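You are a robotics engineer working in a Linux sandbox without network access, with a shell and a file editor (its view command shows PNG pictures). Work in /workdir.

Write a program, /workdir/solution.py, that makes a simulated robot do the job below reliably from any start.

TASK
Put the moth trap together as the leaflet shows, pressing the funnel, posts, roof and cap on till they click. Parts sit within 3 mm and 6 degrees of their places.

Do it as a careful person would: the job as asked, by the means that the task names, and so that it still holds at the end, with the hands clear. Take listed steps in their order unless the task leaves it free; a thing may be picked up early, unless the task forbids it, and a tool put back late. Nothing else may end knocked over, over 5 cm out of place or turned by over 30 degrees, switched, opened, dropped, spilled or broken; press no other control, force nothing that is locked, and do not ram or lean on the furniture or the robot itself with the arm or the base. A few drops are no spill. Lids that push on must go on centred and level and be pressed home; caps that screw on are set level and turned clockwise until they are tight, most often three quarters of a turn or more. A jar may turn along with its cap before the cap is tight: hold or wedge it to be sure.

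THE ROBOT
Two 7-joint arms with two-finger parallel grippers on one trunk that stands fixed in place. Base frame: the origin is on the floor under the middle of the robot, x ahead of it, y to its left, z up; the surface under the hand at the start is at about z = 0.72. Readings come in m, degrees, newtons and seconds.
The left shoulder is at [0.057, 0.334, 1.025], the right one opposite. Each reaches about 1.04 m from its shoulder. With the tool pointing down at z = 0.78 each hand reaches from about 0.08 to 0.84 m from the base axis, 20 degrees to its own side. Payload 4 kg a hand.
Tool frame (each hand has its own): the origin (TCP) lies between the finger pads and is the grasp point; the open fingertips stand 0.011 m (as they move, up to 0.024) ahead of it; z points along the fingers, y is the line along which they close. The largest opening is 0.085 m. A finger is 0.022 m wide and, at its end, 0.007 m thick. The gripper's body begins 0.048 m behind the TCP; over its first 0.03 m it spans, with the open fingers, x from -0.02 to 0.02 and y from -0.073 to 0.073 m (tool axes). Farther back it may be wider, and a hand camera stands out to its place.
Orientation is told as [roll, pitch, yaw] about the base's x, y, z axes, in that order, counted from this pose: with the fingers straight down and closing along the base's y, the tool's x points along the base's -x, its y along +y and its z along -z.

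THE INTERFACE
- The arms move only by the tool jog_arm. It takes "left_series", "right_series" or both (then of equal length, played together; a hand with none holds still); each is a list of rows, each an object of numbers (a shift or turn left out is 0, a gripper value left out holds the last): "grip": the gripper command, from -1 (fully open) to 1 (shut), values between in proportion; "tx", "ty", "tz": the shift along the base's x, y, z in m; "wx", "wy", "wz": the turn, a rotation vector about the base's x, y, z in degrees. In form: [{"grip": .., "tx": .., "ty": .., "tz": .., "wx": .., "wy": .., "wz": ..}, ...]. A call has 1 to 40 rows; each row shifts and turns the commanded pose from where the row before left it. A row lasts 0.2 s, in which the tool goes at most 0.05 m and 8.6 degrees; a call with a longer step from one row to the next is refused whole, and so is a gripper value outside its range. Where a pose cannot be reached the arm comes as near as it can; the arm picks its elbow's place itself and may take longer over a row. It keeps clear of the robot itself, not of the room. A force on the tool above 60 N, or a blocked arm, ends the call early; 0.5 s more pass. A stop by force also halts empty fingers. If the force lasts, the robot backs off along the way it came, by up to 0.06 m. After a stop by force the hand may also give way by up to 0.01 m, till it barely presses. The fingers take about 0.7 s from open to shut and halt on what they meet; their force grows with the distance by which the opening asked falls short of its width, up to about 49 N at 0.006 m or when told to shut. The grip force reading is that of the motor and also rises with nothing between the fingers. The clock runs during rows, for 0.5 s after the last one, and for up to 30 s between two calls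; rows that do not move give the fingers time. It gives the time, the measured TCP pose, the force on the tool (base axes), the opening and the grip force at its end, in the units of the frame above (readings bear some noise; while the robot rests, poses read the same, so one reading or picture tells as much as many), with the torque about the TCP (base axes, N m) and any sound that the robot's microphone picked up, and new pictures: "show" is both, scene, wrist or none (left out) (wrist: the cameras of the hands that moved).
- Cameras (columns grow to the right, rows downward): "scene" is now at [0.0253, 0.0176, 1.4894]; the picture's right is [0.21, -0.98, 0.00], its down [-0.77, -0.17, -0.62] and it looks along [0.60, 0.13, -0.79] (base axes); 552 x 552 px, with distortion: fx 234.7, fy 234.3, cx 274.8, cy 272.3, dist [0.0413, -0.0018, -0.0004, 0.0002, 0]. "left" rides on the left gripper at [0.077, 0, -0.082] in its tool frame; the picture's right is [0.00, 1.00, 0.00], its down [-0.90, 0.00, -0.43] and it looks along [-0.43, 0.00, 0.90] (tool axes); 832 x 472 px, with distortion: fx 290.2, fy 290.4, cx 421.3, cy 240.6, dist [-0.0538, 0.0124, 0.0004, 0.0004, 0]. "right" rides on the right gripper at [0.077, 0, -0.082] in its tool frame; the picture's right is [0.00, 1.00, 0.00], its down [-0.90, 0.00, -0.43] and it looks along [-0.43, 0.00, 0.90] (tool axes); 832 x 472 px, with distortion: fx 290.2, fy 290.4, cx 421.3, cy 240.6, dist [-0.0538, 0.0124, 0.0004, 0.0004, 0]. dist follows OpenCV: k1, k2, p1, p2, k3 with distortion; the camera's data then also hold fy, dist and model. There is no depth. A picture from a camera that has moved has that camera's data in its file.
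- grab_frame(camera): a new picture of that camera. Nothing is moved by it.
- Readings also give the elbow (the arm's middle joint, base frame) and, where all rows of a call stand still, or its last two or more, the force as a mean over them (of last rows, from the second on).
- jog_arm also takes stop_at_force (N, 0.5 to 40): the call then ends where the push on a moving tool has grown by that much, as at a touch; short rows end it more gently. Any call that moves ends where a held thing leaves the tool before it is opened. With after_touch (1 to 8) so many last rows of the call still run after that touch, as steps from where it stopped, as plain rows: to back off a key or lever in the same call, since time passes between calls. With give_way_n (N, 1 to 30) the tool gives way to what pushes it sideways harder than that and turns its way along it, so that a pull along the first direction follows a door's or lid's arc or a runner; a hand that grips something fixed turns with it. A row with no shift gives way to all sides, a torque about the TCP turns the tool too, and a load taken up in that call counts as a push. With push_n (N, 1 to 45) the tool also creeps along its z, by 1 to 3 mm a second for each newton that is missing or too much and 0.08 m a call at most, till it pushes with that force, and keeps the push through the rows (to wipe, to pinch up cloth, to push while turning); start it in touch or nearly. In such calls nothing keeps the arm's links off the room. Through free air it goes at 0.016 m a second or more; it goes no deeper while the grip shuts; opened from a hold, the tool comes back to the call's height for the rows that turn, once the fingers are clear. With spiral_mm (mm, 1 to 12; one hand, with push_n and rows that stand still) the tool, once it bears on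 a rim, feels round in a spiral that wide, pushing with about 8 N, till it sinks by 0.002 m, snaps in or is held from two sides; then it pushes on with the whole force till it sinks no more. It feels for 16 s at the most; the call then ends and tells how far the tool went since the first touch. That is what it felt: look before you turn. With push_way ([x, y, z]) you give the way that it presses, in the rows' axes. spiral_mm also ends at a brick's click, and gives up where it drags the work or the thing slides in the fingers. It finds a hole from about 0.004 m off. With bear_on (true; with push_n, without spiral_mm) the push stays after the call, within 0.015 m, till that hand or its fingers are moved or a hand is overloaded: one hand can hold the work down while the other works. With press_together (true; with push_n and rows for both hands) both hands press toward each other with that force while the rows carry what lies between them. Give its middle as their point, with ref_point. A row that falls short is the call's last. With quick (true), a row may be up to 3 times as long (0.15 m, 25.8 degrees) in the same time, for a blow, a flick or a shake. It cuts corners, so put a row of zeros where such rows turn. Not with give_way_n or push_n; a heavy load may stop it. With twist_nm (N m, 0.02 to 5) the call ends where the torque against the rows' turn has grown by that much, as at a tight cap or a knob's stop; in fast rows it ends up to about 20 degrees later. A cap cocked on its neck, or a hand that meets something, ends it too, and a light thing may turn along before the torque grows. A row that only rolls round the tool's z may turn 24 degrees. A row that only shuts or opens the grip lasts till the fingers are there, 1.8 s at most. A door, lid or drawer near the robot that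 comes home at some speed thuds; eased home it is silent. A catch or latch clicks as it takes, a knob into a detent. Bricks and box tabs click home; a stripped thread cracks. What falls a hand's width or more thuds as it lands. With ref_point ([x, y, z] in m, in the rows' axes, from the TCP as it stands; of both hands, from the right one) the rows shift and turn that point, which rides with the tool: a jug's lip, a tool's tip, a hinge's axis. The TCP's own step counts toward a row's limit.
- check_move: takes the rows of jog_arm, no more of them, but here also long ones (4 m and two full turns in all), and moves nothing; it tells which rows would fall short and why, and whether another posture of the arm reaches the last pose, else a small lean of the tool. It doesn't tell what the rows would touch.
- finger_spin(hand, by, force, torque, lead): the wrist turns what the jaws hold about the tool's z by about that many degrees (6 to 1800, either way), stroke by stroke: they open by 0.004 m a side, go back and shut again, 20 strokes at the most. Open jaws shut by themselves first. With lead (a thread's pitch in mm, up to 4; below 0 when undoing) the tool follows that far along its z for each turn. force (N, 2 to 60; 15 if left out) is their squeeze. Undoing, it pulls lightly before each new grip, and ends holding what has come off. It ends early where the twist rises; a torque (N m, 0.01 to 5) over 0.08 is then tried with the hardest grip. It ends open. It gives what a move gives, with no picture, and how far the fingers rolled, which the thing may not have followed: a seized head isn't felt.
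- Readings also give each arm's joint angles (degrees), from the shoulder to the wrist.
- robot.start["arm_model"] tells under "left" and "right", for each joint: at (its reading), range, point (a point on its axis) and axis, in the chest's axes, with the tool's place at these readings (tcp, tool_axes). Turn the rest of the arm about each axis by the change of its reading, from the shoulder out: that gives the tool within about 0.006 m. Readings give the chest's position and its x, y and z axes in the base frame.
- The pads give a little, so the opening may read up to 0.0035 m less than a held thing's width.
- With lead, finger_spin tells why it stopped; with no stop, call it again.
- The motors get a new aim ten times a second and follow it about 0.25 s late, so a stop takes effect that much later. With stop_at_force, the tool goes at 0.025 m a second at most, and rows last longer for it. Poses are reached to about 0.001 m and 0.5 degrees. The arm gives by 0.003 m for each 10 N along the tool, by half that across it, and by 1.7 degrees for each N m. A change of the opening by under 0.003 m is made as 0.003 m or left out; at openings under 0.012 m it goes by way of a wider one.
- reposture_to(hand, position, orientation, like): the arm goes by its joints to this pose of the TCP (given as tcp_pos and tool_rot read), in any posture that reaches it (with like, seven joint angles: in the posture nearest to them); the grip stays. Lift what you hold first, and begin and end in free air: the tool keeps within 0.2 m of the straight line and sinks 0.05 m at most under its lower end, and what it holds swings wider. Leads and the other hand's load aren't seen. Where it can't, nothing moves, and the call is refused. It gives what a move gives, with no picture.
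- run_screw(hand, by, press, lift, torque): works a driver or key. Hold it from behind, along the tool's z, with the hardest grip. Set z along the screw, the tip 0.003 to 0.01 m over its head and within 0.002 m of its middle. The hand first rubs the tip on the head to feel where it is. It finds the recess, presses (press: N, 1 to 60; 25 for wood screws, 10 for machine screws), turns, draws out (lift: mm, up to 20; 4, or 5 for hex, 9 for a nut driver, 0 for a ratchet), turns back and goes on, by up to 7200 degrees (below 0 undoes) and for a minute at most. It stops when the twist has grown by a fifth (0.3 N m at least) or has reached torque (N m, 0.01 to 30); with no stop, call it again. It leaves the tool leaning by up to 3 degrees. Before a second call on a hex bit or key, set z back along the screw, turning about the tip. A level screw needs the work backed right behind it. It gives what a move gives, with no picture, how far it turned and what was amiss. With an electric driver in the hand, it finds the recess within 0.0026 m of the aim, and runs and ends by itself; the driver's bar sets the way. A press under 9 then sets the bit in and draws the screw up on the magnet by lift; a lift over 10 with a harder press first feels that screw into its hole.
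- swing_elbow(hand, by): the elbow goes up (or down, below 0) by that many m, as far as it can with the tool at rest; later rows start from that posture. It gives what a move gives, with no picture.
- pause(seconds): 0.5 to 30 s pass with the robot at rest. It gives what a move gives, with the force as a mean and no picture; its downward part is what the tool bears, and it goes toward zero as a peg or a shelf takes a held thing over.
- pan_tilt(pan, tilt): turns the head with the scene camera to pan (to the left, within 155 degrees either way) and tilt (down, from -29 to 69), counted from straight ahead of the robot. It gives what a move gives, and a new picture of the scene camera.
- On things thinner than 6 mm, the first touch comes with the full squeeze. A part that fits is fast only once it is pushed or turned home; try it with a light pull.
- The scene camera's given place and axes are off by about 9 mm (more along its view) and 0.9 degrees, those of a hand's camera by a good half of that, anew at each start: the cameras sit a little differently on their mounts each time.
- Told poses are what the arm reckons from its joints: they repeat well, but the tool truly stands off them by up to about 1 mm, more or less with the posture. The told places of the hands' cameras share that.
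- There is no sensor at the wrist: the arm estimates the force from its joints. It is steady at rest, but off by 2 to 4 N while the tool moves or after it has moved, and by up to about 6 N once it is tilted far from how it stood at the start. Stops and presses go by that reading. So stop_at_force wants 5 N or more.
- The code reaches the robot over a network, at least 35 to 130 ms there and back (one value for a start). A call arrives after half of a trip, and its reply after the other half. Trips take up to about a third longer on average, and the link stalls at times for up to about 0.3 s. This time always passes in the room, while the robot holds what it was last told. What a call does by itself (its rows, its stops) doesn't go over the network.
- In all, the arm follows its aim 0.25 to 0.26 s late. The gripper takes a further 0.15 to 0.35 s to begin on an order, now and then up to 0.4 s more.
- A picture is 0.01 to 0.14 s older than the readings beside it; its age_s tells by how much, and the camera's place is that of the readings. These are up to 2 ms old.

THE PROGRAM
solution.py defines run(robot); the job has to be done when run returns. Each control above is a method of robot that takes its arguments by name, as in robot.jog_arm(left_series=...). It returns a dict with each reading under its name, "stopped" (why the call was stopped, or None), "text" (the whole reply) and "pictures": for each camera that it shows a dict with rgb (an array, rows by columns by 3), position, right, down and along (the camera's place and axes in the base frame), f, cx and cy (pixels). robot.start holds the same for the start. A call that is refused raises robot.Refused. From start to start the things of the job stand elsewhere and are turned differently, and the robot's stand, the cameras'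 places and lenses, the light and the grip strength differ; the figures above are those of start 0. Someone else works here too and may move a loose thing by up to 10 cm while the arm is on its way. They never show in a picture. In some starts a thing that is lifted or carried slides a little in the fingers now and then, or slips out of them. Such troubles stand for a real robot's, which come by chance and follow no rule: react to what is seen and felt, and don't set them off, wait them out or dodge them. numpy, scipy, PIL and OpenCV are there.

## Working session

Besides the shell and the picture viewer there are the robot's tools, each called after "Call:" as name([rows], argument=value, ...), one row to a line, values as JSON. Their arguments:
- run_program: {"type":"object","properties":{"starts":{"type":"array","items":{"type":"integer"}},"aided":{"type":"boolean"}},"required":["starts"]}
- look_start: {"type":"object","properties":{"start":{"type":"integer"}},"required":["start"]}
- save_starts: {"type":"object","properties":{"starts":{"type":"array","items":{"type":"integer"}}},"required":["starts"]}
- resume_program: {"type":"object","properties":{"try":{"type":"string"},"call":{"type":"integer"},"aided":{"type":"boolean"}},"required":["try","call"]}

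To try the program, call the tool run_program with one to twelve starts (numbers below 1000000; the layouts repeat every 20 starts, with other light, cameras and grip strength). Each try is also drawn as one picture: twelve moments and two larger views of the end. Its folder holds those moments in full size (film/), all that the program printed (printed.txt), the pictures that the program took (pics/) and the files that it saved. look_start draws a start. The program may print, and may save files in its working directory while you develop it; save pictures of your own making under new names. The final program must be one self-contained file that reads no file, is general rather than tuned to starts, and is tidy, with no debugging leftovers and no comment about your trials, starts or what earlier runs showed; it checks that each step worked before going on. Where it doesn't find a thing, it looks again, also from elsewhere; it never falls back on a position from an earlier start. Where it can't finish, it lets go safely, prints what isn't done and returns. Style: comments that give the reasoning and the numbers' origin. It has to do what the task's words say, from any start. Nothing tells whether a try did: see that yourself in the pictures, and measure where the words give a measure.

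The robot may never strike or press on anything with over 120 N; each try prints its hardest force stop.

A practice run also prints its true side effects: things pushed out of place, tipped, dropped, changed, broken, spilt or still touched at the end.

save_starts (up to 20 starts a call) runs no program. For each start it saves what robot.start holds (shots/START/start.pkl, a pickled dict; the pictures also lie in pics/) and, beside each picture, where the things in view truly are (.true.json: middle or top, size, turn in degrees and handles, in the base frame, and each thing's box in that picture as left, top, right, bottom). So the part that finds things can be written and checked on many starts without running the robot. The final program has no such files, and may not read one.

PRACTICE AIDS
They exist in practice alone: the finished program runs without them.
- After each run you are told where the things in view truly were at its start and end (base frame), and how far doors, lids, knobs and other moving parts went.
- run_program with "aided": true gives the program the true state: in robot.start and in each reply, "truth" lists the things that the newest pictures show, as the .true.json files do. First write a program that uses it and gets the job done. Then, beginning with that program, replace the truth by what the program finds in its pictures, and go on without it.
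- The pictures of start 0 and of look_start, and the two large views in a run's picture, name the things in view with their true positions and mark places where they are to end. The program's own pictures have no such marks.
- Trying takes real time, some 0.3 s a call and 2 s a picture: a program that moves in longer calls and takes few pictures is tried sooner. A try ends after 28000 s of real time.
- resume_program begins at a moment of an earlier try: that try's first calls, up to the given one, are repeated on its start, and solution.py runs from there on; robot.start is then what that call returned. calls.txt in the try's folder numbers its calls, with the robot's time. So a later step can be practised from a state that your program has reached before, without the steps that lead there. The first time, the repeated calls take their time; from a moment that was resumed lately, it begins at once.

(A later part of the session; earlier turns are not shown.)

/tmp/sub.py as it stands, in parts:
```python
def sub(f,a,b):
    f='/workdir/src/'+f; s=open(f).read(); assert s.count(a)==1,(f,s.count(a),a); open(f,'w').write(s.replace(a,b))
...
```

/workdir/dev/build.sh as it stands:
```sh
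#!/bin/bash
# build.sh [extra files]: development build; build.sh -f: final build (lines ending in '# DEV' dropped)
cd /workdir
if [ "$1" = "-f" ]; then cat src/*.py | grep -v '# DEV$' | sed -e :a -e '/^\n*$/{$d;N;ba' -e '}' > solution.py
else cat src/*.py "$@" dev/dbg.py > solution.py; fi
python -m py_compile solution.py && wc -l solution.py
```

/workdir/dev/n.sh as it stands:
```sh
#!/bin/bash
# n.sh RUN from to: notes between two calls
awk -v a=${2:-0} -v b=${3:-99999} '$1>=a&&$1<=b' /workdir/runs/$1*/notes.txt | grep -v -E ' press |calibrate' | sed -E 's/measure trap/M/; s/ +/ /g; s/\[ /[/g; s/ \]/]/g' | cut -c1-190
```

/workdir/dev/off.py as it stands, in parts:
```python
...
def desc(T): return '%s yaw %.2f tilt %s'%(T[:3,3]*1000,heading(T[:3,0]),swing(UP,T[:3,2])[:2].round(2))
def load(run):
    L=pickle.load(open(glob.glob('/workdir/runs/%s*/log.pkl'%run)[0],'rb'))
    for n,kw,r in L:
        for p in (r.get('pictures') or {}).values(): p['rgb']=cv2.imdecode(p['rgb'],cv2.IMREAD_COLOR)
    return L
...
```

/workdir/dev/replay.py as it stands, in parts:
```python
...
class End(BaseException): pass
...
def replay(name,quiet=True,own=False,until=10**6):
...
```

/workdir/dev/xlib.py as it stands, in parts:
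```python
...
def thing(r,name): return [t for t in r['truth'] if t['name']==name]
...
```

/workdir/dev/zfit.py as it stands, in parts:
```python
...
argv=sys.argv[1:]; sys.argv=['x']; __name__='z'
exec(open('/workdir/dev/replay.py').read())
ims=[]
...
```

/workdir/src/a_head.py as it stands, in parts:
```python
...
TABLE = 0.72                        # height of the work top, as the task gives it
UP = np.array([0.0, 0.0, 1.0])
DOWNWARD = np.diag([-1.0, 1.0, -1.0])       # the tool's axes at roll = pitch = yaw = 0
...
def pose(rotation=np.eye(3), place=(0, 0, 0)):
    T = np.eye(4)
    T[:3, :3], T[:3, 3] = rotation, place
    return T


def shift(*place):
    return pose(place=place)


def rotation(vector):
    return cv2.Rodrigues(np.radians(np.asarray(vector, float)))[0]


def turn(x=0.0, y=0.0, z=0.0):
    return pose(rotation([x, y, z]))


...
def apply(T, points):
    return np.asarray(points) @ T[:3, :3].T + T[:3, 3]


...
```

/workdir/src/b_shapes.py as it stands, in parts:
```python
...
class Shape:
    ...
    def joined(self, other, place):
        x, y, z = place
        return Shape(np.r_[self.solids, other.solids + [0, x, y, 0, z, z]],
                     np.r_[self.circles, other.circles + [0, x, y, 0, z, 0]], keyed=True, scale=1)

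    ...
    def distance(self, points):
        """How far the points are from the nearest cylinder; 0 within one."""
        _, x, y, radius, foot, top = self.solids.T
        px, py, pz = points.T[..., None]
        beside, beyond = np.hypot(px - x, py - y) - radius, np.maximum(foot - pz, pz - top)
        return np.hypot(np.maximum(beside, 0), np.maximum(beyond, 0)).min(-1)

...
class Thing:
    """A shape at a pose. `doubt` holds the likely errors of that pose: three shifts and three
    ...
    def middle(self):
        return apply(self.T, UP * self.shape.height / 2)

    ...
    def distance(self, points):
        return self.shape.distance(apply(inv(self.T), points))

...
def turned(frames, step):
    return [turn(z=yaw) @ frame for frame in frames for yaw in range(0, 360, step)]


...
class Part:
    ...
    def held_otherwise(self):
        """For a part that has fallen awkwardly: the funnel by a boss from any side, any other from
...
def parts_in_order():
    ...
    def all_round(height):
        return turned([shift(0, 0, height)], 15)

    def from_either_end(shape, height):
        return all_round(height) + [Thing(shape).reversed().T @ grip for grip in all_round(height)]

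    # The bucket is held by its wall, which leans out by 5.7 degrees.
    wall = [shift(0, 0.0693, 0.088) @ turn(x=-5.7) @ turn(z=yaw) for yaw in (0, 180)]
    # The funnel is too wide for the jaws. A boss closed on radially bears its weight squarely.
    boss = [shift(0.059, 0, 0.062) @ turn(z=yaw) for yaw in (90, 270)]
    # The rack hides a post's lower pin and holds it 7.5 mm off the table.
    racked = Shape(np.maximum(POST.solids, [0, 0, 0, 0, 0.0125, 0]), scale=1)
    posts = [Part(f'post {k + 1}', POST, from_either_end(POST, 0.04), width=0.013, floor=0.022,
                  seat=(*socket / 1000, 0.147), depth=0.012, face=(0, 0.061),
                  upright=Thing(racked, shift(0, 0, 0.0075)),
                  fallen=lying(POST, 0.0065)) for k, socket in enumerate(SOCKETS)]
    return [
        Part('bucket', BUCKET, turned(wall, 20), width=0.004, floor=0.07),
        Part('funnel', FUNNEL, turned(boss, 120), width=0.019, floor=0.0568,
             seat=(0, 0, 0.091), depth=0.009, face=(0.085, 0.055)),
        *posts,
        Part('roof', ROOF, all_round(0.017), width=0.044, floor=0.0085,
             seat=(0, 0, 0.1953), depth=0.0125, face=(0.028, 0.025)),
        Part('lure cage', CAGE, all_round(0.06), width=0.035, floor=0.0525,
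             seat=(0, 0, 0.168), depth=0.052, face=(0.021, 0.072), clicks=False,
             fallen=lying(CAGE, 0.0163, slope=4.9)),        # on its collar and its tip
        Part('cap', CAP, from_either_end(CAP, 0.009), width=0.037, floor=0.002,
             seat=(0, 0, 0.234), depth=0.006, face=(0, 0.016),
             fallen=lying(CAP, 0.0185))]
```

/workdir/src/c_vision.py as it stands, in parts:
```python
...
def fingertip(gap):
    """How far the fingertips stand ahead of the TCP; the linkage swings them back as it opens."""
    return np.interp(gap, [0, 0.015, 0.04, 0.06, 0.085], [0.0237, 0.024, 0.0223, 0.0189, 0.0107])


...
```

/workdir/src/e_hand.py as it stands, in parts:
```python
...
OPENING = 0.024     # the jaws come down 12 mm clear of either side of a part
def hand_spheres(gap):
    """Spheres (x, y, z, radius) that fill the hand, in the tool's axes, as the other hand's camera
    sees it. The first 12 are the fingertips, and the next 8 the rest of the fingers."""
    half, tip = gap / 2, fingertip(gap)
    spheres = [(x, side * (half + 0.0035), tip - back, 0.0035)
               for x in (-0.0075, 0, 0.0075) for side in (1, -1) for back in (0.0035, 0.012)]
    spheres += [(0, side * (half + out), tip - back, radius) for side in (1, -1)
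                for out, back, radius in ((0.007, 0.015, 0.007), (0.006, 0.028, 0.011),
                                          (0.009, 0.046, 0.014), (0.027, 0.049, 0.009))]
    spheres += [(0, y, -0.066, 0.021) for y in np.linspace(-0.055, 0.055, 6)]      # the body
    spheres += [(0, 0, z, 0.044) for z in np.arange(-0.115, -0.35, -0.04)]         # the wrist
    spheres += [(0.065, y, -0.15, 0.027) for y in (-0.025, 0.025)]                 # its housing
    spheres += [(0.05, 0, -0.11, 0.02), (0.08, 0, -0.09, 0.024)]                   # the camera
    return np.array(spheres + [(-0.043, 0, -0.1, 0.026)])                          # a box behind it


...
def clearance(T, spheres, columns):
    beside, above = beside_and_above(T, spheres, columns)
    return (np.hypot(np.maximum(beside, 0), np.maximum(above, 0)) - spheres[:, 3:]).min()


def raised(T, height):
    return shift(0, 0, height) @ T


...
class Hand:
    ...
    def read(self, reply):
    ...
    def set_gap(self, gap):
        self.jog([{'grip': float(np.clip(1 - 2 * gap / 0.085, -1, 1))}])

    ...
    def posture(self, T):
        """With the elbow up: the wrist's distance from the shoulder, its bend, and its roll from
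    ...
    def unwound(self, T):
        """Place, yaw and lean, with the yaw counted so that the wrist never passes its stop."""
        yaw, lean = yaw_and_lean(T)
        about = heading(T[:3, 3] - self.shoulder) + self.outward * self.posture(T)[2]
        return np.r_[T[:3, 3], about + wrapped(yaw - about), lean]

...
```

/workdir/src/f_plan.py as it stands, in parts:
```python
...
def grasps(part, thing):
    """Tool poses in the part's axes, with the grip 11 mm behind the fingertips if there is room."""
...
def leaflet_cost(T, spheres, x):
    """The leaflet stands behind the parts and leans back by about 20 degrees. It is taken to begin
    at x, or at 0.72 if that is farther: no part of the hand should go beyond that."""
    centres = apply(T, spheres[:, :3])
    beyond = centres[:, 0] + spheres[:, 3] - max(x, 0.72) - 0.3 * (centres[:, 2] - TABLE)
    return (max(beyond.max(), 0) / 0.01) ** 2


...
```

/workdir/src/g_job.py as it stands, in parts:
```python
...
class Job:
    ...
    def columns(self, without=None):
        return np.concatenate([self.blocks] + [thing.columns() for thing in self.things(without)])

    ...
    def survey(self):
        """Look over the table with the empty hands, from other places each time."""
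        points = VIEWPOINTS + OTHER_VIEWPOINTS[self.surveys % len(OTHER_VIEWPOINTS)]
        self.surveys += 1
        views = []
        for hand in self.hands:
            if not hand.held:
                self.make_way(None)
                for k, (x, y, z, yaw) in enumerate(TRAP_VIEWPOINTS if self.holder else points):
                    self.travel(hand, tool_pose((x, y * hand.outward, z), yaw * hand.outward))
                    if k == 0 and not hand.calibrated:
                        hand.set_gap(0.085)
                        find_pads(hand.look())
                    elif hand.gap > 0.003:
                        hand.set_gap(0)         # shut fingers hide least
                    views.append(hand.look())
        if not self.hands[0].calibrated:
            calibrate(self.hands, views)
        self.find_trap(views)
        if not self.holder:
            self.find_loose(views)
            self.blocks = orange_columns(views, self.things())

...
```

```bash
cd /workdir; cmp solution.py /tmp/final_v1.py; dev/n.sh 041_start164 225 440 | grep -v " sits \| found cap\| found trap" | cut -c1-210; for s in 156 157 161; do grep -B3 -m1 SETBACK runs/041_start$s/notes.txt | cut -c1-200; done; cat dev/calls.py
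```

```text
225 SETBACK lure cage it slipped out of the fingers
244 found lure cage [781.16 451.97 736.41 0.09 0.88 157.34 0.]
244 SETBACK lure cage no hand can get at it
262 found lure cage [781.25 452.52 736. 0.08 0.91 175.51 0.]
262 SETBACK lure cage no hand can get at it
280 found lure cage [781.77 452.03 735.99 0.09 0.85 214.15 0.]
280 SETBACK lure cage no hand can get at it
298 found lure cage [780.89 452. 736.44 0.09 0.92 184.05 0.]
298 SETBACK lure cage no hand can get at it
316 found lure cage [780.44 452.13 736.28 0.08 0.88 161.02 0.]
316 SETBACK lure cage no hand can get at it
334 found lure cage [781.03 451.31 736.16 0.09 0.87 222.08 0.]
336 plan lure cage left 20.49 [0.78 0.45 0.74 94.01 22.24 -3.47 0.] [0.61 0.12 0.74 179.66 4.87 -8.01 0.]
339 follow [780.22 451.74 736.05] [-0.81 0.43 -0.11] 0.91 106
341 follow [780.2 451.65 736.28] [-0.02 -0.09 0.23] 0.89 101
348 gripped 72.0 [-0.13 0.01 2.24]
353 plan lure cage left 16.41 [0.61 0.16 0.75 90. -40.1 -0. 0.] [0.46 -0. 0.96 -15.4 -11.94 -43.43 0.]
356 follow [607.46 120.53 735.72] [-2.54 0.53 -0.58] 0.92 105
358 follow [607.31 120.4 735.2] [-0.16 -0.13 -0.52] 0.91 104
365 gripped 34.1 [0.22 0.91 0.55]
366 SETBACK lure cage it slipped out of the fingers
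384 found lure cage [591.64 63.63 736.22 0.09 0.87 354.73 0.]
386 plan lure cage left 4.17 [0.59 0.06 0.74 163.03 -4.8 1.47 0.] [0.42 0.29 0.74 90. -0. 4.9 0.]
389 follow [591.31 64.01 735.81] [-0.33 0.38 -0.41] 0.87 104
391 follow [591.07 64.19 735.98] [-0.24 0.18 0.17] 0.76 87
398 gripped 72.0 [0.79 0.37 -0.49]
404 plan lure cage right 16.49 [0.38 0.29 0.75 -0. 0. -40.1 0.] [0.47 -0.01 0.96 -105.27 43.38 -12.01 0.]
407 follow [419.79 292.47 736.11] [-0.21 2.47 -0.19] 0.95 116
409 follow [420.14 292.44 736.31] [0.34 -0.03 0.21] 0.82 84
416 gripped 34.1 [0.15 -0.67 -0.02]
418 M [467.4 -2.85 720.1] [-1. -0.41 0.1] -105.25 0.87 81 held [-0.23 -0.01 -0.3] [0.04 0.02 0.] 0.95 52
420 follow [467.37 -2.76 830.46] [-0.04 0.04 0.31] 0.9 92
426 down 1.07 [0.15 0.21 1.1] [1.4, -2.0, 1.4] (0, 0)
429 follow [467.42 -2.76 840.05] [0.05 -0. 0.05] 0.68 113
431 plan cap left 0.01 [0.58 0.45 0.74 104.99 0.01 -0.01 0.] [0.47 -0. 0.98 44.66 -0.11 -0.1 0.]
434 follow [584.53 450.47 727.71] [0.1 0.14 -0.26] 0.95 60
436 follow [573.02 458.26 728.] [-11.51 7.79 0.29] 0.0 0
436 SETBACK cap it is not where it was
30 follow [652.98 -18.15 770.34] [ 0.57 -0.17  0.58] 0.97 210
32 follow [652.98 -18.31 770.58] [-0.01 -0.16  0.24] 0.94 183
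37 gripped 2.8 [-0.72 -0.46 -0.18]
38 SETBACK bucket it slipped out of the fingers
30 follow [ 684.1  -162.11  770.07] [-0.23  0.29  0.25] 0.97 208
32 follow [ 684.17 -162.1   770.14] [0.07 0.   0.08] 0.94 182
39 gripped 4.3 [-0.1   0.39 -0.69]
40 SETBACK bucket it slipped out of the fingers
30 follow [ 730.02 -154.9   769.7 ] [-0.18  0.22  0.6 ] 0.96 207
32 follow [ 730.05 -155.05  769.48] [ 0.04 -0.14 -0.22] 0.96 187
36 gripped 2.7 [-0.41 -0.16 -0.5 ]
37 SETBACK bucket it slipped out of the fingers
"""calls.py RUN a b SIDE: short list of calls with pose and joints"""
import pickle,glob,sys,numpy as np
L=pickle.load(open(glob.glob('/workdir/runs/%s*/log.pkl'%sys.argv[1])[0],'rb')); a,b=int(sys.argv[2]),int(sys.argv[3]); h=sys.argv[4]
for i,(n,kw,r) in enumerate(L):
    if a<=i<=b and n!='grab_frame' and (n=='start' or h+'_series' in kw or kw.get('hand')==h):
        if 'refused' in r: print(i,n,r['refused']); continue
        if n=='check_move': print(i,n,r['text'][:160].replace('\n',' ')); continue
        rows=kw.get(h+'_series',[])
        extra=[l[:140] for l in r.get('text','').splitlines() if 'short' in l or 'heard' in l or 'not reach' in l]
        print(i,n[:4],len(rows),r[h+'_tcp_pos'],r[h+'_tool_rot'],r[h+'_finger_gap'],np.round(r[h+'_joint angles']).astype(int).tolist(),(r.get('stopped') or '')[:70],*extra)
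```

View /workdir/runs/041_start164/film.png

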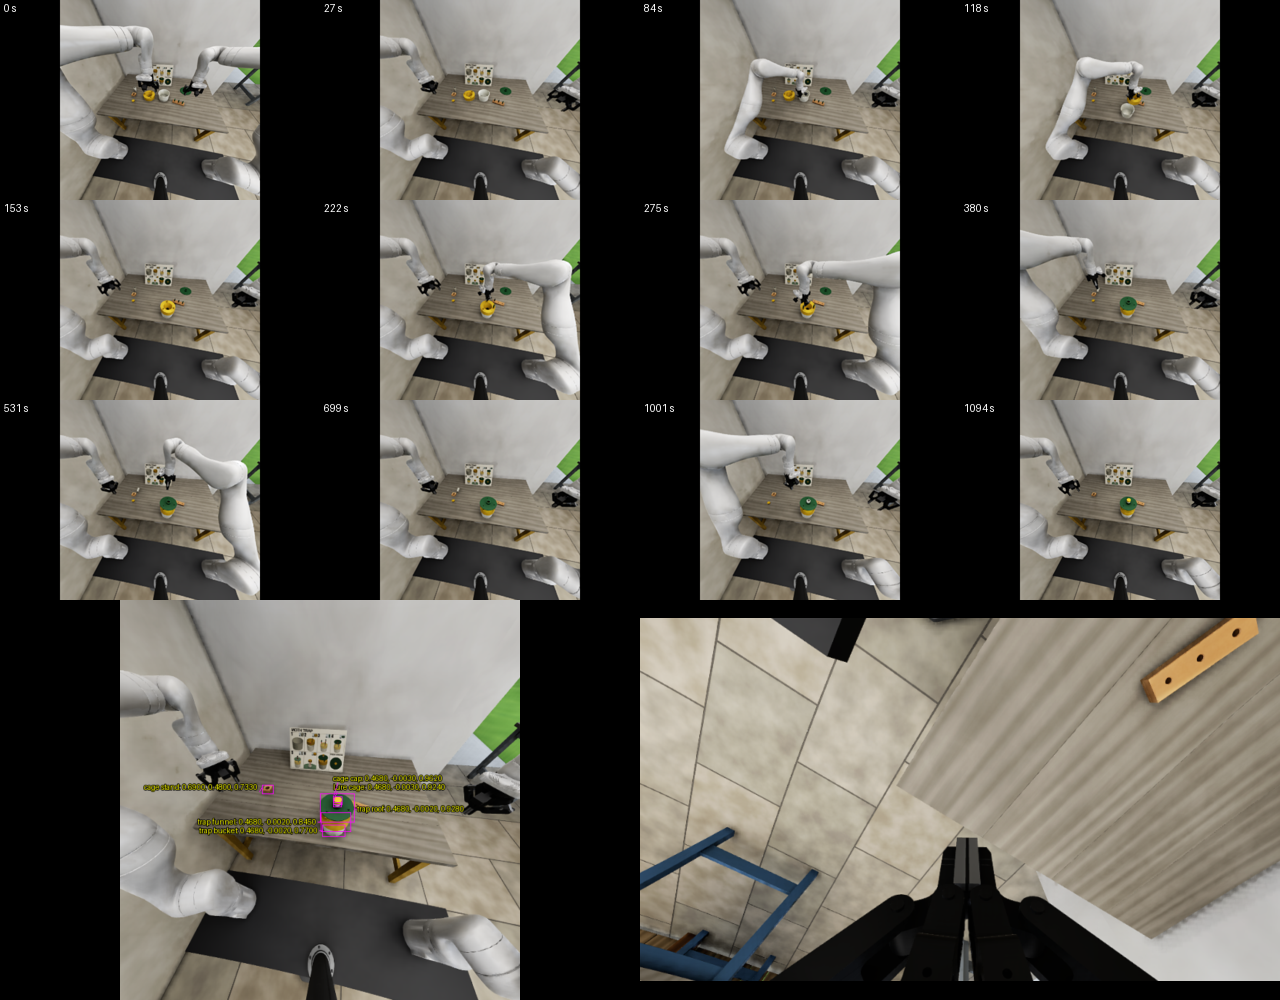

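```bash
cd /workdir && export OMP_NUM_THREADS=1 OPENBLAS_NUM_THREADS=1 && cat > /tmp/d164.py <<'E'
import sys; sys.argv=['x']; __name__='z'
exec(open('/workdir/dev/replay.py').read())
_lo=Job.lay_out
def lo(self,part,thing):
    pickle.dump((thing.T,self.columns(thing),self.trap.T),open('/tmp/s164.pkl','wb'))
    print(desc(thing.T),thing.T[:3,2])
    cols=self.columns(thing)
    for p in (part,part.held_otherwise()):
        spheres = hand_spheres(p.width + OPENING); rows=[]
        for g in grasps(p,thing):
            tool=thing.T@g; body=apply(tool,spheres[20:,:3]); h=self.hands[0]
            own=(np.minimum(thing.distance(body), body[:, 2] - TABLE) - spheres[20:, 3]).min()
            rows.append(np.r_[own*1000,clearance(tool,spheres,cols)*1000,leaflet_cost(tool, spheres, thing.middle[0] + p.shape.radius + 0.025),h.posture(tool),h.posture(raised(tool,.08))[0],h.unwound(tool)[3:6]])
        rows=np.array(rows); rows=rows[np.argsort(rows[:,3])]
        np.set_printoptions(precision=2); print(p.width,len(rows)); print(rows[:14])
    raise End(0,'x')
Job.lay_out=lo
replay('041_start164')
E
python /tmp/d164.py 2>&1 | tail -40; for s in 156:37 157:39 161:36; do python dev/calls.py 041_start${s%:*} $((${s#*:}-1)) $((${s#*:}+1)) left | cut -c1-260;  python dev/calls.py 041_start${s%:*} $((${s#*:}-1)) $((${s#*:}+1)) right | cut -c1-260; done; grep -h -m1 gripped runs/03[789]_*/notes.txt runs/041*/notes.txt | awk '$3<8{printf "%s ",$3}'
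```

```text
lure cage: it slipped out of the fingers
[745.3295 450.2496 733.3505] yaw 2.71 tilt [-4.09 85.03] [0.9952 0.0479 0.085 ]
0.035 12
[[ 39.92  67.75   0.17   0.73  85.54  -6.52   0.74   2.75   0.23  -4.87]
 [ 39.92  67.75  17.48   0.73  85.54 173.48   0.74 182.75   0.23  -4.87]
 [ 40.28  69.66  48.76   0.8   99.41 173.98   0.81 182.75  -0.35   7.11]
 [ 40.28  69.66  10.27   0.8   99.41  -6.02   0.81   2.75  -0.35   7.11]
 [ 41.89  70.53  29.3    0.86 108.44  -5.85   0.86   2.75  -0.83  17.1 ]
 [ 41.89  70.53  82.17   0.86 108.44 174.15   0.86 182.75  -0.83  17.1 ]
 [ 43.44  71.28 123.92   0.92 117.83 174.11   0.92 182.75  -1.35  28.09]
 [ 43.44  71.28  89.68   0.92 117.83  -5.89   0.92   2.75  -1.35  28.09]
 [ 45.03  71.82 265.65   0.97 127.58  -6.19   0.97   2.75  -1.93  40.08]
 [ 21.3   71.82 265.65   0.97 127.58 173.81   0.97 182.75  -1.93  40.08]
 [ -5.64  72.08 504.9    1.02 136.92 173.16   1.02 182.75  -2.51  52.06]
 [ 27.71  72.08 504.9    1.02 136.92  -6.84   1.02   2.75  -2.51  52.06]]
0.07200000000000001 46
[[ 31.55  -1.53   3.56   0.7   67.1  273.61   0.71 273.27  12.23  -4.22]
 [ 31.55  -1.53   3.56   0.7   67.1  273.61   0.71 273.27  12.23  -4.22]
 [ 31.55  -1.53   3.56   0.7   67.1   93.61   0.71  93.27  12.23  -4.22]
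 [ 31.55  -1.53   3.56   0.7   67.1   93.61   0.71  93.27  12.23  -4.22]
 [ 31.55  -1.69   4.01   0.71  69.05 282.     0.71 273.7   22.22  -3.57]
 [ 31.55  -1.69   4.01   0.71  69.05 282.     0.71 273.7   22.22  -3.57]
 [ 31.55  -1.69   4.01   0.71  69.05 102.     0.71  93.7   22.22  -3.57]
 [ 31.55  -1.69   4.01   0.71  69.05 102.     0.71  93.7   22.22  -3.57]
 [ 31.55  -2.87   3.27   0.71  68.86  83.06   0.71  92.75   0.23  -4.87]
 [ 31.55  -2.87   3.27   0.71  68.86 263.06   0.71 272.75   0.23  -4.87]
 [ 31.55  -2.87   3.27   0.71  68.86 263.06   0.71 272.75   0.23  -4.87]
 [ 31.55  -2.87   3.27   0.71  68.86 263.06   0.71 272.75   0.23  -4.87]
 [ 31.55  -2.87   3.27   0.71  68.86  83.06   0.71  92.75   0.23  -4.87]
 [ 31.55  -2.87   3.27   0.71  68.86  83.06   0.71  92.75   0.23  -4.87]]
Not fitted: lure cage, cap
end of log (0, 'x')
36 jog_ 1 [0.5912, -0.0543, 0.8208] [5.9, -0.2, -59.7] 0.0028 [15, 50, -24, 77, 24, 52, 76] 
37 jog_ 15 [0.4255, -0.0153, 0.8536] [6.0, -0.1, -44.7] 0.0 [21, 36, -30, 101, 25, 43, 72] stopped in row 11 (right hand): the held thing left the tool; the comm
38 jog_ 19 [0.4196, -0.4596, 1.05] [0.0, -0.1, -54.8] 0.0 [-43, 13, -29, 93, 6, 76, 138] 
38 jog_ 1 [0.6145, -0.1739, 0.8201] [5.7, 0.1, -79.8] 0.0043 [5, 47, -20, 82, 20, 48, 70] 
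39 jog_ 18 [0.5624, -0.1471, 0.8777] [5.8, 0.3, -75.2] 0.0 [6, 38, -23, 89, 19, 51, 70] stopped in row 7 (right hand): the held thing left the tool; the comma
40 jog_ 16 [0.4199, -0.4598, 1.0497] [0.1, 0.1, -55.1] 0.0 [-44, 13, -30, 93, 6, 76, 138] 
35 jog_ 1 [0.6602, -0.1674, 0.8199] [5.4, -0.3, -80.2] 0.0027 [6, 53, -20, 70, 21, 55, 71] 
36 jog_ 23 [0.5949, -0.1432, 0.8758] [5.5, -0.2, -71.6] 0.0 [6, 42, -24, 81, 20, 55, 74] stopped in row 9 (right hand): the held thing left the tool; the comma
37 jog_ 16 [0.4202, -0.4605, 1.0503] [0.1, -0.1, -55.1] 0.0 [-45, 13, -31, 93, 7, 76, 138] 
5.1 3.9 4.7 4.8 4.1 4.8 4.3 3.6 2.7 4.8 2.6 4.3 4.8 2.7 3.5 2.7 4.8 4.8 4.8 4.0 4.4 4.3 3.5 2.9 4.8 2.8 4.3 4.8 2.8 3.6 2.7 3.1 4.8 4.3 
```

```bash
cd /workdir && export OMP_NUM_THREADS=1 OPENBLAS_NUM_THREADS=1 && cat dev/x2.py; cat > /tmp/carry.py <<'E'
import pickle,glob,numpy as np,re
seen={}
for run in sorted(glob.glob('/workdir/runs/03[789]_*')+glob.glob('/workdir/runs/041_*')):
    s=int(run.split('start')[1]); 
    if s%20 in seen: continue
    notes=open(run+'/notes.txt').read().splitlines()
    g=[l for l in notes if ' gripped ' in l][0]
    if float(g.split()[2])>8: seen[s%20]=None; continue
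    L=pickle.load(open(run+'/log.pkl','rb')); n,kw,r=L[int(g.split()[0])]
    rows=kw.get('left_series') or kw['right_series']
    z=np.cumsum([x.get('tz',0) for x in rows]); d=np.cumsum([np.hypot(x.get('tx',0),x.get('ty',0)) for x in rows])
    seen[s%20]=(len(rows),round(z.max(),3),round(d[-1],2))
for k in sorted(seen): print(k,seen[k])
E
python /tmp/carry.py
```

```text
# ---- development only: drop parts on purpose
import random as _random
DROP={'left':None}
_jog=Hand.jog
def _dropping_jog(self,rows,**options):
    if 'rng' not in DROP:
        DROP['rng']=_random.Random(int(abs(self.mount[0,3]*1e9+self.robot.start['left_tcp_pos'][0]*1e5))+SEED)
        DROP['left']={k:DROP['rng'].uniform(2,22) for k in DROP['rng'].sample(WHICH,COUNT)}
    name={id(BUCKET):'bucket',id(FUNNEL):'funnel',id(POST):JOB[0].todo[0].name,id(ROOF):'roof',id(CAGE):'cage',id(CAP):'cap'}[id(self.held.shape)] if self.held else None
    if name in DROP['left'] and not options and len(rows)>4 and 'tx' in rows[0]:
        k=int(DROP['left'][name]); DROP['left'][name]-=len(rows)
        if k<len(rows):
            del DROP['left'][name]
            rows=[dict(r) for r in rows[:k+3]]; rows[max(k-1,0)]['grip']=float(1-2*(self.gap+.008)/.085)
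            self.held=None; _jog(self,rows); note('DROPPED',name,self.tool[:3,3])
            raise Lost('hook')
    return _jog(self,rows,**options)
Hand.jog=_dropping_jog
JOB=[]; _init=Job.__init__
def _keep_init(self,robot): _init(self,robot); JOB[:]=[self]; DROP.pop('rng',None)
Job.__init__=_keep_init
SEED=2; WHICH=["post 3"]; COUNT=1; ATTEMPTS=6
0 (14, np.float64(0.02), np.float64(0.24))
1 (24, np.float64(0.09), np.float64(0.33))
2 None
3 None
4 (14, np.float64(0.02), np.float64(0.23))
5 (21, np.float64(0.075), np.float64(0.3))
6 None
7 (24, np.float64(0.087), np.float64(0.36))
8 (11, np.float64(0.02), np.float64(0.16))
9 (18, np.float64(0.021), np.float64(0.27))
10 (13, np.float64(0.02), np.float64(0.2))
11 None
12 (12, np.float64(0.02), np.float64(0.17))
13 (10, np.float64(0.021), np.float64(0.14))
14 None
15 (18, np.float64(0.02), np.float64(0.3))
16 (16, np.float64(0.04), np.float64(0.22))
17 (17, np.float64(0.075), np.float64(0.25))
18 (9, np.float64(0.02), np.float64(0.11))
19 (16, np.float64(0.021), np.float64(0.23))
```

```bash
cd /workdir && export OMP_NUM_THREADS=1 OPENBLAS_NUM_THREADS=1 && cat > /tmp/e.py <<'E'
exec(open('/workdir/dev/sub.py').read())
sub('b_shapes.py',"""    # The rack hides a post's lower pin""","""    # The cage is held by its collar. If it has fallen over, the hand may lean towards either end.
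    collar = turned([shift(0, 0, 0.06), shift(0, 0, 0.06) @ turn(x=180)], 15)
    # The rack hides a post's lower pin""")
sub('b_shapes.py',"CAGE, all_round(0.06), width","CAGE, collar, width")
sub('e_hand.py',"""    half, tip = gap / 2, fingertip(gap)
    spheres = [(x, side""","""    half, tip = min(gap, WIDEST) / 2, fingertip(gap)
    spheres = [(x, side""")
sub('a_head.py',"""UP = np.array""","""WIDEST = 0.085                      # the jaws' largest opening (task)
UP = np.array""")
sub('e_hand.py',"2 * gap / 0.085","2 * gap / WIDEST")
sub('g_job.py',"hand.set_gap(0.085)","hand.set_gap(WIDEST)")
sub('b_shapes.py',"face=(0.085, 0.055)","face=(WIDEST, 0.055)")
E
python /tmp/e.py; python dev/replay.py 041_start164 2>&1 | grep -E "plan|SETBACK|end of|cannot" | cut -c1-200; sed -n 220,228p runs/041_start164/calls.txt; ls dev
```

```text
28 plan bucket left 0.32 [ 0.63  0.1   0.82 59.99 -2.92 -4.88  0.  ] [ 0.41  0.04  0.82 60.   -2.85 -4.94  0.  ]
46 plan funnel left 0.28 [  0.64   0.22   0.8  123.41   0.01  -0.05   0.  ] [ 0.43  0.04  0.89 45.   -0.01 -0.01  0.  ]
86 plan post 1 right 0.51 [  0.62  -0.18   0.78 -75.02  -0.04   0.     0.  ] [  0.45  -0.06   0.92 -60.28  -0.14  -0.     0.  ]
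115 plan post 2 right 0.59 [  0.63  -0.13   0.78 -75.05  -0.05   0.02   0.  ] [  0.53   0.01   0.92 -60.63   0.06   0.08  -0.  ]
147 plan post 3 right 1.27 [  0.65  -0.09   0.78 -60.01   0.01   0.05  -0.  ] [  0.43   0.04   0.92 -45.3    0.09  -0.05   0.  ]
178 plan roof right 11.6 [   0.87   -0.25    0.75 -159.16   12.1   -30.49    0.  ] [   0.47   -0.01    0.95 -120.4    28.49  -16.61    0.  ]
214 plan lure cage left 4.7 [  0.77   0.49   0.8  178.77  -0.07 -12.16   0.  ] [  0.47  -0.     0.97  59.7  -10.18   6.29   0.  ]
225 SETBACK lure cage it slipped out of the fingers
end of log (245, 'check_move')
220 352.2 s jog_arm
221 353.0 s jog_arm
222 356.2 s jog_arm
223 357.6 s jog_arm
224 361.0 s jog_arm
225 367.4 s jog_arm
226 370.1 s jog_arm
227 370.2 s grab_frame
228 372.7 s jog_arm
bench.py
build.sh
cal.py
calls.py
chk.py
dbg.py
drops.py
dstat.py
e2.py
e3.py
e4.py
e5.py
e6.py
e7.py
e8.py
elbow.py
falls.py
fallset.py
falltest.py
g1.py
g2.py
g3.py
geo.py
held.py
ls.py
m0left.pkl
m0right.pkl
mont.py
mstat.py
n.sh
off.py
replay.py
resurvey.py
rings.py
s1.py
show.py
sub.py
t1.py
t2.py
t3.py
t4.py
t5.py
t6.py
t7.py
tr.py
x1.py
x2.py
x3.py
xl.pkl
xlib.py
xr.pkl
zfit.py
zoom.py
```

```bash
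cd /workdir && python - <<'E'
import re
l=[x for x in open('runs/041_start164/notes.txt') if 'calibrate' in x][0]; print(l)
m=[[float(v) for v in g.split()] for g in re.findall(r'\[([-\d. ]+)\]',l)][-2:]
open('dev/x4.py','w').write('''

# ---- development only: resume with the roof on
_init=Job.__init__
def _resumed(self,robot):
    _init(self,robot)
    for _ in range(5):
        p=self.todo.pop(0); self.built=self.built.joined(p.shape,p.seat); self.fitted.append(p)
    self.trap=Thing(self.built,shift(.468,-.002,TABLE)@turn(z=-105)); self.surveys=1
    for h,m in zip(self.hands,%r):
        h.mount=h.told_mount@pose(rotation(m[3:]),np.array(m[:3])/1000); h.calibrated=True
    self.survey()
Job.__init__=_resumed
'''%m)
E
dev/build.sh dev/x4.py; sed -n 225,232p runs/041_start164/calls.txt
```

```text
26 calibrate [0.95, 0.94, 0.95, 0.84, 0.88] [ 0.6   2.33 -3.58 -0.16  0.26 -0.1 ] [-0.81 -1.69 -1.7   0.61 -0.53 -0.53]

1744 solution.py
225 367.4 s jog_arm
226 370.1 s jog_arm
227 370.2 s grab_frame
228 372.7 s jog_arm
229 372.8 s grab_frame
230 377.5 s jog_arm
231 377.6 s grab_frame
232 380.3 s jog_arm
```

Call:
resume_program(try="041_start164", call=227)

```text
start 164: the program ran to its end; ended at 370 s after 0 calls; force stops 0; side effects: none; picture: runs/042_start164/film.png
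truly, at the start (base frame, m): trap bucket middle [0.693, 0.06, 0.77], turned -173.0 degrees; lure cage middle [0.772, 0.485, 0.756], turned -168.0 degrees; trap funnel middle [0.688, 0.258, 0.754], turned 4.0 degrees; trap post middle [0.647, -0.085, 0.758], turned -106.0 degrees; trap post middle [0.634, -0.133, 0.758], turned -106.0 degrees; trap post middle [0.621, -0.181, 0.758], turned -106.0 degrees; trap roof middle [0.879, -0.245, 0.733], turned 6.0 degrees; cage cap middle [0.585, 0.451, 0.728], turned -155.0 degrees; post rack middle [0.634, -0.133, 0.73], turned -106.0 degrees
truly, at the end (base frame, m): trap bucket middle [0.468, -0.002, 0.77], turned -176.0 degrees; lure cage middle [0.78, 0.452, 0.736], turned -178.0 degrees; trap funnel middle [0.468, -0.002, 0.845], turned -75.0 degrees; trap post middle [0.427, 0.04, 0.897], turned -91.0 degrees; trap post middle [0.525, 0.013, 0.897], turned -91.0 degrees; trap roof middle [0.468, -0.002, 0.928], turned 45.0 degrees; cage cap middle [0.585, 0.451, 0.728], turned -155.0 degrees
Traceback (most recent call last):
  File "solution.py", line 1738, in run
    try: _run(r)
         ~~~~^^^
  File "solution.py", line 1696, in run
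    job = Job(robot)
  File "solution.py", line 1708, in _resumed
    _init(self,robot)
    ~~~~~^^^^^^^^^^^^
  File "solution.py", line 1230, in __init__
    self.hands = [Hand(robot, side) for side in ('left', 'right')]
                  ~~~~^^^^^^^^^^^^^
  File "solution.py", line 922, in __init__
    picture = robot.start['pictures'][side]
              ~~~~~~~~~~~~~~~~~~~~~~~^^^^^^
KeyError: 'right'

calls 1 cpu 0
```

```bash
cd /workdir && python - <<'E'
s=open('dev/x4.py').read()
s=s.replace("    _init(self,robot)\n","    robot.start={**robot.pause(seconds=.5),'pictures':{c:robot.grab_frame(camera=c)['pictures'][c] for c in ('left','right')}}\n    _init(self,robot)\n")
open('dev/x4.py','w').write(s)
E
dev/build.sh dev/x4.py
```

```text
1745 solution.py
```

Call:
resume_program(try="041_start164", call=227)

```text
start 164: the program ran to its end; ended at 1238 s after 255 calls; force stops 0; side effects: trap cage on the floor; picture: runs/043_start164/film.png
truly, at the start (base frame, m): trap bucket middle [0.693, 0.06, 0.77], turned -173.0 degrees; lure cage middle [0.772, 0.485, 0.756], turned -168.0 degrees; trap funnel middle [0.688, 0.258, 0.754], turned 4.0 degrees; trap post middle [0.647, -0.085, 0.758], turned -106.0 degrees; trap post middle [0.634, -0.133, 0.758], turned -106.0 degrees; trap post middle [0.621, -0.181, 0.758], turned -106.0 degrees; trap roof middle [0.879, -0.245, 0.733], turned 6.0 degrees; cage cap middle [0.585, 0.451, 0.728], turned -155.0 degrees; post rack middle [0.634, -0.133, 0.73], turned -106.0 degrees
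truly, at the end (base frame, m): trap bucket middle [0.468, -0.002, 0.77], turned -176.0 degrees; lure cage middle [-0.131, 0.489, 0.016], turned -102.0 degrees; trap funnel middle [0.468, -0.002, 0.845], turned -75.0 degrees; trap post middle [0.427, 0.04, 0.897], turned -91.0 degrees; trap roof middle [0.468, -0.002, 0.928], turned 45.0 degrees; cage cap middle [0.585, 0.451, 0.728], turned -155.0 degrees; cage stand middle [0.69, 0.48, 0.733], turned -90.0 degrees
lure cage: it slipped out of the fingers
lure cage: it is not to be seen
lure cage: it is not where it was
lure cage: it is not to be seen
lure cage: it is not to be seen
lure cage: it is not where it was
lure cage: it is not to be seen
lure cage: it is not to be seen
lure cage: it is not where it was
lure cage: no hand can get at it
lure cage: it is not to be seen
Not fitted: lure cage, cap
calls 256 cpu 664
```

```bash
cd /workdir && dev/build.sh -f; grep -E "plan|SETBACK|down|gripped|sits" runs/043_start164/notes.txt | cut -c1-200
```

```text
1686 solution.py
23 sits 2.68 2.51 0.09 12 clicked False
26 plan lure cage left 8.4 [  0.8    0.45   0.75 182.7    0.79 -16.83   0.  ] [ 0.4   0.28  0.75 30.   -8.45 14.64  0.  ]
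38 gripped 34.8 [ 0.13  0.57 -0.21]
45 plan lure cage right 16.29 [  0.39   0.27   0.75  30.    20.05 -34.73   0.  ] [  0.47  -0.01   0.96 -90.27  44.99  -0.41   0.  ]
57 gripped 34.8 [-0.37 -0.03 -0.59]
58 SETBACK lure cage it slipped out of the fingers
77 sits 1.57 0.53 0.05 16 clicked False
77 SETBACK lure cage it is not to be seen
95 sits 15.47 2.02 0.05 15 clicked False
96 plan lure cage right 2.27 [  0.34   0.03   0.74   1.19  -4.69 -12.07   0.  ] [   0.42   -0.39    0.74 -120.13    5.05    2.74   -0.  ]
99 SETBACK lure cage it is not where it was
118 sits 2.92 2.99 0.13 16 clicked False
118 SETBACK lure cage it is not to be seen
136 sits 2.87 1.87 0.05 19 clicked False
136 SETBACK lure cage it is not to be seen
154 sits 15.61 1.8 0.04 12 clicked False
155 plan lure cage right 4.93 [  0.34   0.04   0.74   0.69  -4.8  -12.03   0.  ] [   0.42   -0.39    0.74 -120.13    5.05    2.74   -0.  ]
158 SETBACK lure cage it is not where it was
177 sits 2.19 2.3 0.08 11 clicked False
177 SETBACK lure cage it is not to be seen
195 sits 2.5 0.61 0.04 15 clicked False
195 SETBACK lure cage it is not to be seen
213 sits 16.17 2.16 0.05 15 clicked False
215 plan lure cage left 5.33 [  0.34   0.03   0.74   1.26  -4.53 -22.05   0.  ] [  0.61   0.12   0.74 179.66   4.87  -8.01   0.  ]
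218 SETBACK lure cage it is not where it was
237 sits 2.4 2.64 0.08 10 clicked False
237 SETBACK lure cage no hand can get at it
255 sits 2.99 0.32 0.04 15 clicked False
255 SETBACK lure cage it is not to be seen
```

```bash
cd /workdir; export OMP_NUM_THREADS=1 OPENBLAS_NUM_THREADS=1; python dev/calls.py 043_start164 44 60 right | cut -c1-300; echo; python dev/calls.py 041_start164 363 366 left | cut -c1-300; python dev/calls.py 041_start164 222 224 left | cut -c1-300;  python dev/calls.py 041_start164 414 417 right | cut -c1-300; python - <<'E'
import pickle,numpy as np
for run,i in (('043_start164',57),('041_start164',365),('041_start164',224),('041_start164',416)):
    L=pickle.load(open(f'runs/{run}/log.pkl','rb')); n,kw,r=L[i]; rows=kw.get('left_series') or kw['right_series']
    print(run,i,r['stopped']); print([l for l in r['text'].splitlines() if 'heard' in l or 'grasp' in l])
    print(np.round(np.cumsum([[x.get(k,0) for k in('tx','ty','tz','wx','wy','wz')] for x in rows],0)[::2],2)[:14])
E
```

```text
44 check_move every row is in reach
45 jog_ 1 [0.4201, -0.4601, 1.05] [0.1, 0.1, -55.2] 0.0593 [-43, 13, -28, 93, 6, 76, 138] 
46 jog_ 36 [0.3852, 0.2706, 0.8283] [0.0, -40.2, 30.2] 0.0593 [59, 52, -24, 90, 87, 42, 70] 
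48 jog_ 4 [0.389, 0.2623, 0.786] [0.1, -39.8, 32.1] 0.0593 [58, 55, -22, 92, 96, 38, 63] 
50 jog_ 1 [0.3896, 0.2631, 0.7865] [0.1, -39.8, 32.1] 0.0593 [58, 55, -22, 92, 95, 38, 63] 
51 jog_ 1 [0.3898, 0.2633, 0.7872] [-0.5, -39.6, 33.0] 0.0593 [58, 55, -22, 92, 95, 38, 65] 
52 jog_ 1 [0.3885, 0.2621, 0.7861] [0.4, -39.3, 32.4] 0.0593 [58, 55, -22, 92, 95, 38, 64] 
53 jog_ 1 [0.3899, 0.2634, 0.7861] [0.1, -39.8, 32.1] 0.0593 [58, 55, -22, 92, 95, 38, 63] 
54 jog_ 1 [0.3889, 0.2631, 0.7872] [-0.4, -39.6, 32.5] 0.0593 [59, 55, -22, 92, 94, 39, 64] 
55 jog_ 20 [0.3889, 0.2628, 0.747] [-0.5, -39.6, 32.5] 0.0593 [60, 59, -20, 91, 100, 38, 58] 
56 jog_ 1 [0.3889, 0.2628, 0.7475] [-0.5, -39.6, 32.5] 0.0348 [60, 59, -20, 91, 100, 38, 58] 
57 jog_ 40 [0.394, 0.2461, 0.8586] [8.3, -37.9, 22.1] 0.0 [54, 46, -25, 94, 85, 36, 68] stopped in row 11 (right hand): the held thing left the tool; the comm
58 jog_ 34 [0.4198, -0.46, 1.0504] [0.1, 0.0, -55.0] 0.0 [-51, 14, -39, 93, 9, 76, 135]  heard: thud, thud

363 jog_ 20 [0.6068, 0.1607, 0.7472] [0.4, 40.0, 91.7] 0.0588 [-12, 60, -14, 85, -40, 45, 124] 
364 jog_ 1 [0.6068, 0.1607, 0.7473] [0.4, 40.0, 91.7] 0.0341 [-12, 60, -14, 85, -40, 45, 124] 
365 jog_ 40 [0.6069, 0.1605, 0.8416] [0.2, 39.8, 91.2] 0.0233 [-10, 50, -13, 85, -38, 54, 116] stopped in row 6 (left hand): the held thing left the tool; the comman
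366 jog_ 20 [0.4194, 0.4599, 1.0504] [0.0, 0.0, 55.1] 0.0 [-24, 11, -5, 94, 1, 76, 144] 
222 jog_ 13 [0.7696, 0.4843, 0.7963] [0.1, 11.8, 177.4] 0.0593 [-11, 63, 9, 50, -13, 57, 23] 
223 jog_ 1 [0.7697, 0.484, 0.7966] [-0.3, 11.5, 177.3] 0.0336 [-10, 63, 9, 49, -13, 58, 22] 
224 jog_ 40 [0.7366, 0.4305, 0.906] [-1.1, 9.8, 164.1] 0.0 [-7, 51, 8, 53, -11, 67, 31] stopped in row 14 (left hand): the held thing left the tool; the comma heard: thud
414 jog_ 20 [0.3805, 0.2933, 0.7478] [0.1, -39.7, -1.3] 0.0595 [72, 70, -15, 59, 64, 63, 64] 
415 jog_ 1 [0.3805, 0.2927, 0.7482] [-0.1, -39.7, -1.1] 0.0341 [72, 70, -15, 59, 64, 63, 65] 
416 jog_ 40 [0.4662, -0.0098, 1.0368] [-0.4, 45.0, -105.3] 0.0341 [-29, 28, -65, 108, -16, 28, 61] 
043_start164 57 stopped in row 11 (right hand): the held thing left the tool; the commanded pose is now the measured one
['left_grasp_force: 0.1', 'right_grasp_force: 36.8']
[[ 0.000e+00  0.000e+00  1.000e-02  0.000e+00  0.000e+00  0.000e+00]
 [ 0.000e+00  0.000e+00  6.000e-02  0.000e+00 -0.000e+00 -0.000e+00]
 [ 0.000e+00  0.000e+00  9.000e-02 -0.000e+00 -0.000e+00 -0.000e+00]
 [ 0.000e+00 -0.000e+00  9.000e-02  7.500e-01  6.400e-01 -7.100e-01]
 [ 0.000e+00 -1.000e-02  1.000e-01  2.880e+00  2.450e+00 -2.720e+00]
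 [ 1.000e-02 -2.000e-02  1.100e-01  6.150e+00  5.350e+00 -5.910e+00]
 [ 1.000e-02 -3.000e-02  1.300e-01  1.030e+01  9.250e+00 -1.012e+01]
 [ 1.000e-02 -5.000e-02  1.500e-01  1.505e+01  1.410e+01 -1.520e+01]
 [ 2.000e-02 -7.000e-02  1.700e-01  2.018e+01  1.978e+01 -2.100e+01]
 [ 3.000e-02 -9.000e-02  1.900e-01  2.540e+01  2.622e+01 -2.735e+01]
 [ 3.000e-02 -1.100e-01  2.100e-01  3.058e+01  3.337e+01 -3.413e+01]
 [ 4.000e-02 -1.300e-01  2.300e-01  3.549e+01  4.102e+01 -4.108e+01]
 [ 5.000e-02 -1.500e-01  2.500e-01  3.997e+01  4.896e+01 -4.798e+01]
 [ 5.000e-02 -1.800e-01  2.700e-01  4.409e+01  5.733e+01 -5.492e+01]]
041_start164 365 stopped in row 6 (left hand): the held thing left the tool; the commanded pose is now the measured one
['left_grasp_force: 0.0', 'right_grasp_force: 41.8']
[[ 0.000e+00  0.000e+00  1.000e-02  0.000e+00  0.000e+00  0.000e+00]
 [ 0.000e+00  0.000e+00  6.000e-02  0.000e+00 -0.000e+00  0.000e+00]
 [ 0.000e+00  0.000e+00  9.000e-02  0.000e+00 -0.000e+00  0.000e+00]
 [-0.000e+00 -0.000e+00  1.000e-01  2.300e-01 -8.100e-01 -5.200e-01]
 [-0.000e+00 -0.000e+00  1.100e-01  9.000e-01 -3.120e+00 -1.980e+00]
 [-1.000e-02 -1.000e-02  1.300e-01  1.990e+00 -6.690e+00 -4.300e+00]
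 [-2.000e-02 -2.000e-02  1.600e-01  3.540e+00 -1.128e+01 -7.370e+00]
 [-2.000e-02 -3.000e-02  1.900e-01  5.550e+00 -1.665e+01 -1.108e+01]
 [-3.000e-02 -4.000e-02  2.300e-01  8.190e+00 -2.284e+01 -1.554e+01]
 [-5.000e-02 -5.000e-02  2.400e-01  1.243e+01 -3.138e+01 -2.199e+01]
 [-6.000e-02 -6.000e-02  2.600e-01  1.757e+01 -4.012e+01 -2.896e+01]
 [-7.000e-02 -8.000e-02  2.700e-01  2.343e+01 -4.856e+01 -3.604e+01]
 [-9.000e-02 -1.000e-01  2.800e-01  2.985e+01 -5.646e+01 -4.296e+01]
 [-1.000e-01 -1.100e-01  2.900e-01  3.666e+01 -6.370e+01 -4.957e+01]]
041_start164 224 stopped in row 14 (left hand): the held thing left the tool; the commanded pose is now the measured one
['left_grasp_force: 42.0', 'right_grasp_force: 0.2', 'heard: thud']
[[ 0.000e+00  0.000e+00  1.000e-02 -0.000e+00  0.000e+00  0.000e+00]
 [ 0.000e+00  0.000e+00  6.000e-02 -0.000e+00 -0.000e+00  0.000e+00]
 [ 0.000e+00  0.000e+00  9.000e-02 -0.000e+00 -0.000e+00  0.000e+00]
 [-0.000e+00 -0.000e+00  9.000e-02  1.000e-01  1.300e-01 -8.900e-01]
 [-1.000e-02 -1.000e-02  1.000e-01  3.800e-01  4.900e-01 -3.420e+00]
 [-2.000e-02 -3.000e-02  1.000e-01  7.800e-01  1.030e+00 -7.410e+00]
 [-3.000e-02 -5.000e-02  1.100e-01  1.260e+00  1.720e+00 -1.269e+01]
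 [-5.000e-02 -8.000e-02  1.200e-01  1.740e+00  2.500e+00 -1.907e+01]
 [-7.000e-02 -1.100e-01  1.300e-01  2.150e+00  3.300e+00 -2.637e+01]
 [-9.000e-02 -1.400e-01  1.400e-01  2.450e+00  4.100e+00 -3.439e+01]
 [-1.100e-01 -1.800e-01  1.500e-01  2.580e+00  4.840e+00 -4.296e+01]
 [-1.300e-01 -2.100e-01  1.600e-01  2.510e+00  5.490e+00 -5.186e+01]
 [-1.600e-01 -2.500e-01  1.800e-01  2.240e+00  6.040e+00 -6.091e+01]
 [-1.800e-01 -2.900e-01  1.900e-01  1.760e+00  6.460e+00 -6.991e+01]]
041_start164 416 None
['left_grasp_force: 0.0', 'right_grasp_force: 51.2']
[[ 0.000e+00  0.000e+00  1.000e-02 -0.000e+00  0.000e+00  0.000e+00]
 [ 0.000e+00  0.000e+00  6.000e-02 -0.000e+00  0.000e+00  0.000e+00]
 [ 0.000e+00  0.000e+00  9.000e-02 -0.000e+00  0.000e+00  0.000e+00]
 [ 0.000e+00 -0.000e+00  9.000e-02  1.030e+00  2.700e-01 -6.400e-01]
 [ 0.000e+00 -1.000e-02  1.000e-01  3.940e+00  1.030e+00 -2.450e+00]
 [ 1.000e-02 -2.000e-02  1.200e-01  8.420e+00  2.330e+00 -5.320e+00]
 [ 1.000e-02 -4.000e-02  1.300e-01  1.416e+01  4.220e+00 -9.140e+00]
 [ 2.000e-02 -6.000e-02  1.500e-01  2.084e+01  6.760e+00 -1.377e+01]
 [ 2.000e-02 -8.000e-02  1.700e-01  2.812e+01  1.000e+01 -1.907e+01]
 [ 3.000e-02 -1.100e-01  2.000e-01  3.572e+01  1.395e+01 -2.486e+01]
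 [ 4.000e-02 -1.300e-01  2.200e-01  4.334e+01  1.856e+01 -3.094e+01]
 [ 4.000e-02 -1.600e-01  2.500e-01  5.075e+01  2.376e+01 -3.709e+01]
 [ 5.000e-02 -1.900e-01  2.600e-01  5.800e+01  2.963e+01 -4.334e+01]
 [ 6.000e-02 -2.100e-01  2.700e-01  6.485e+01  3.598e+01 -4.943e+01]]
```

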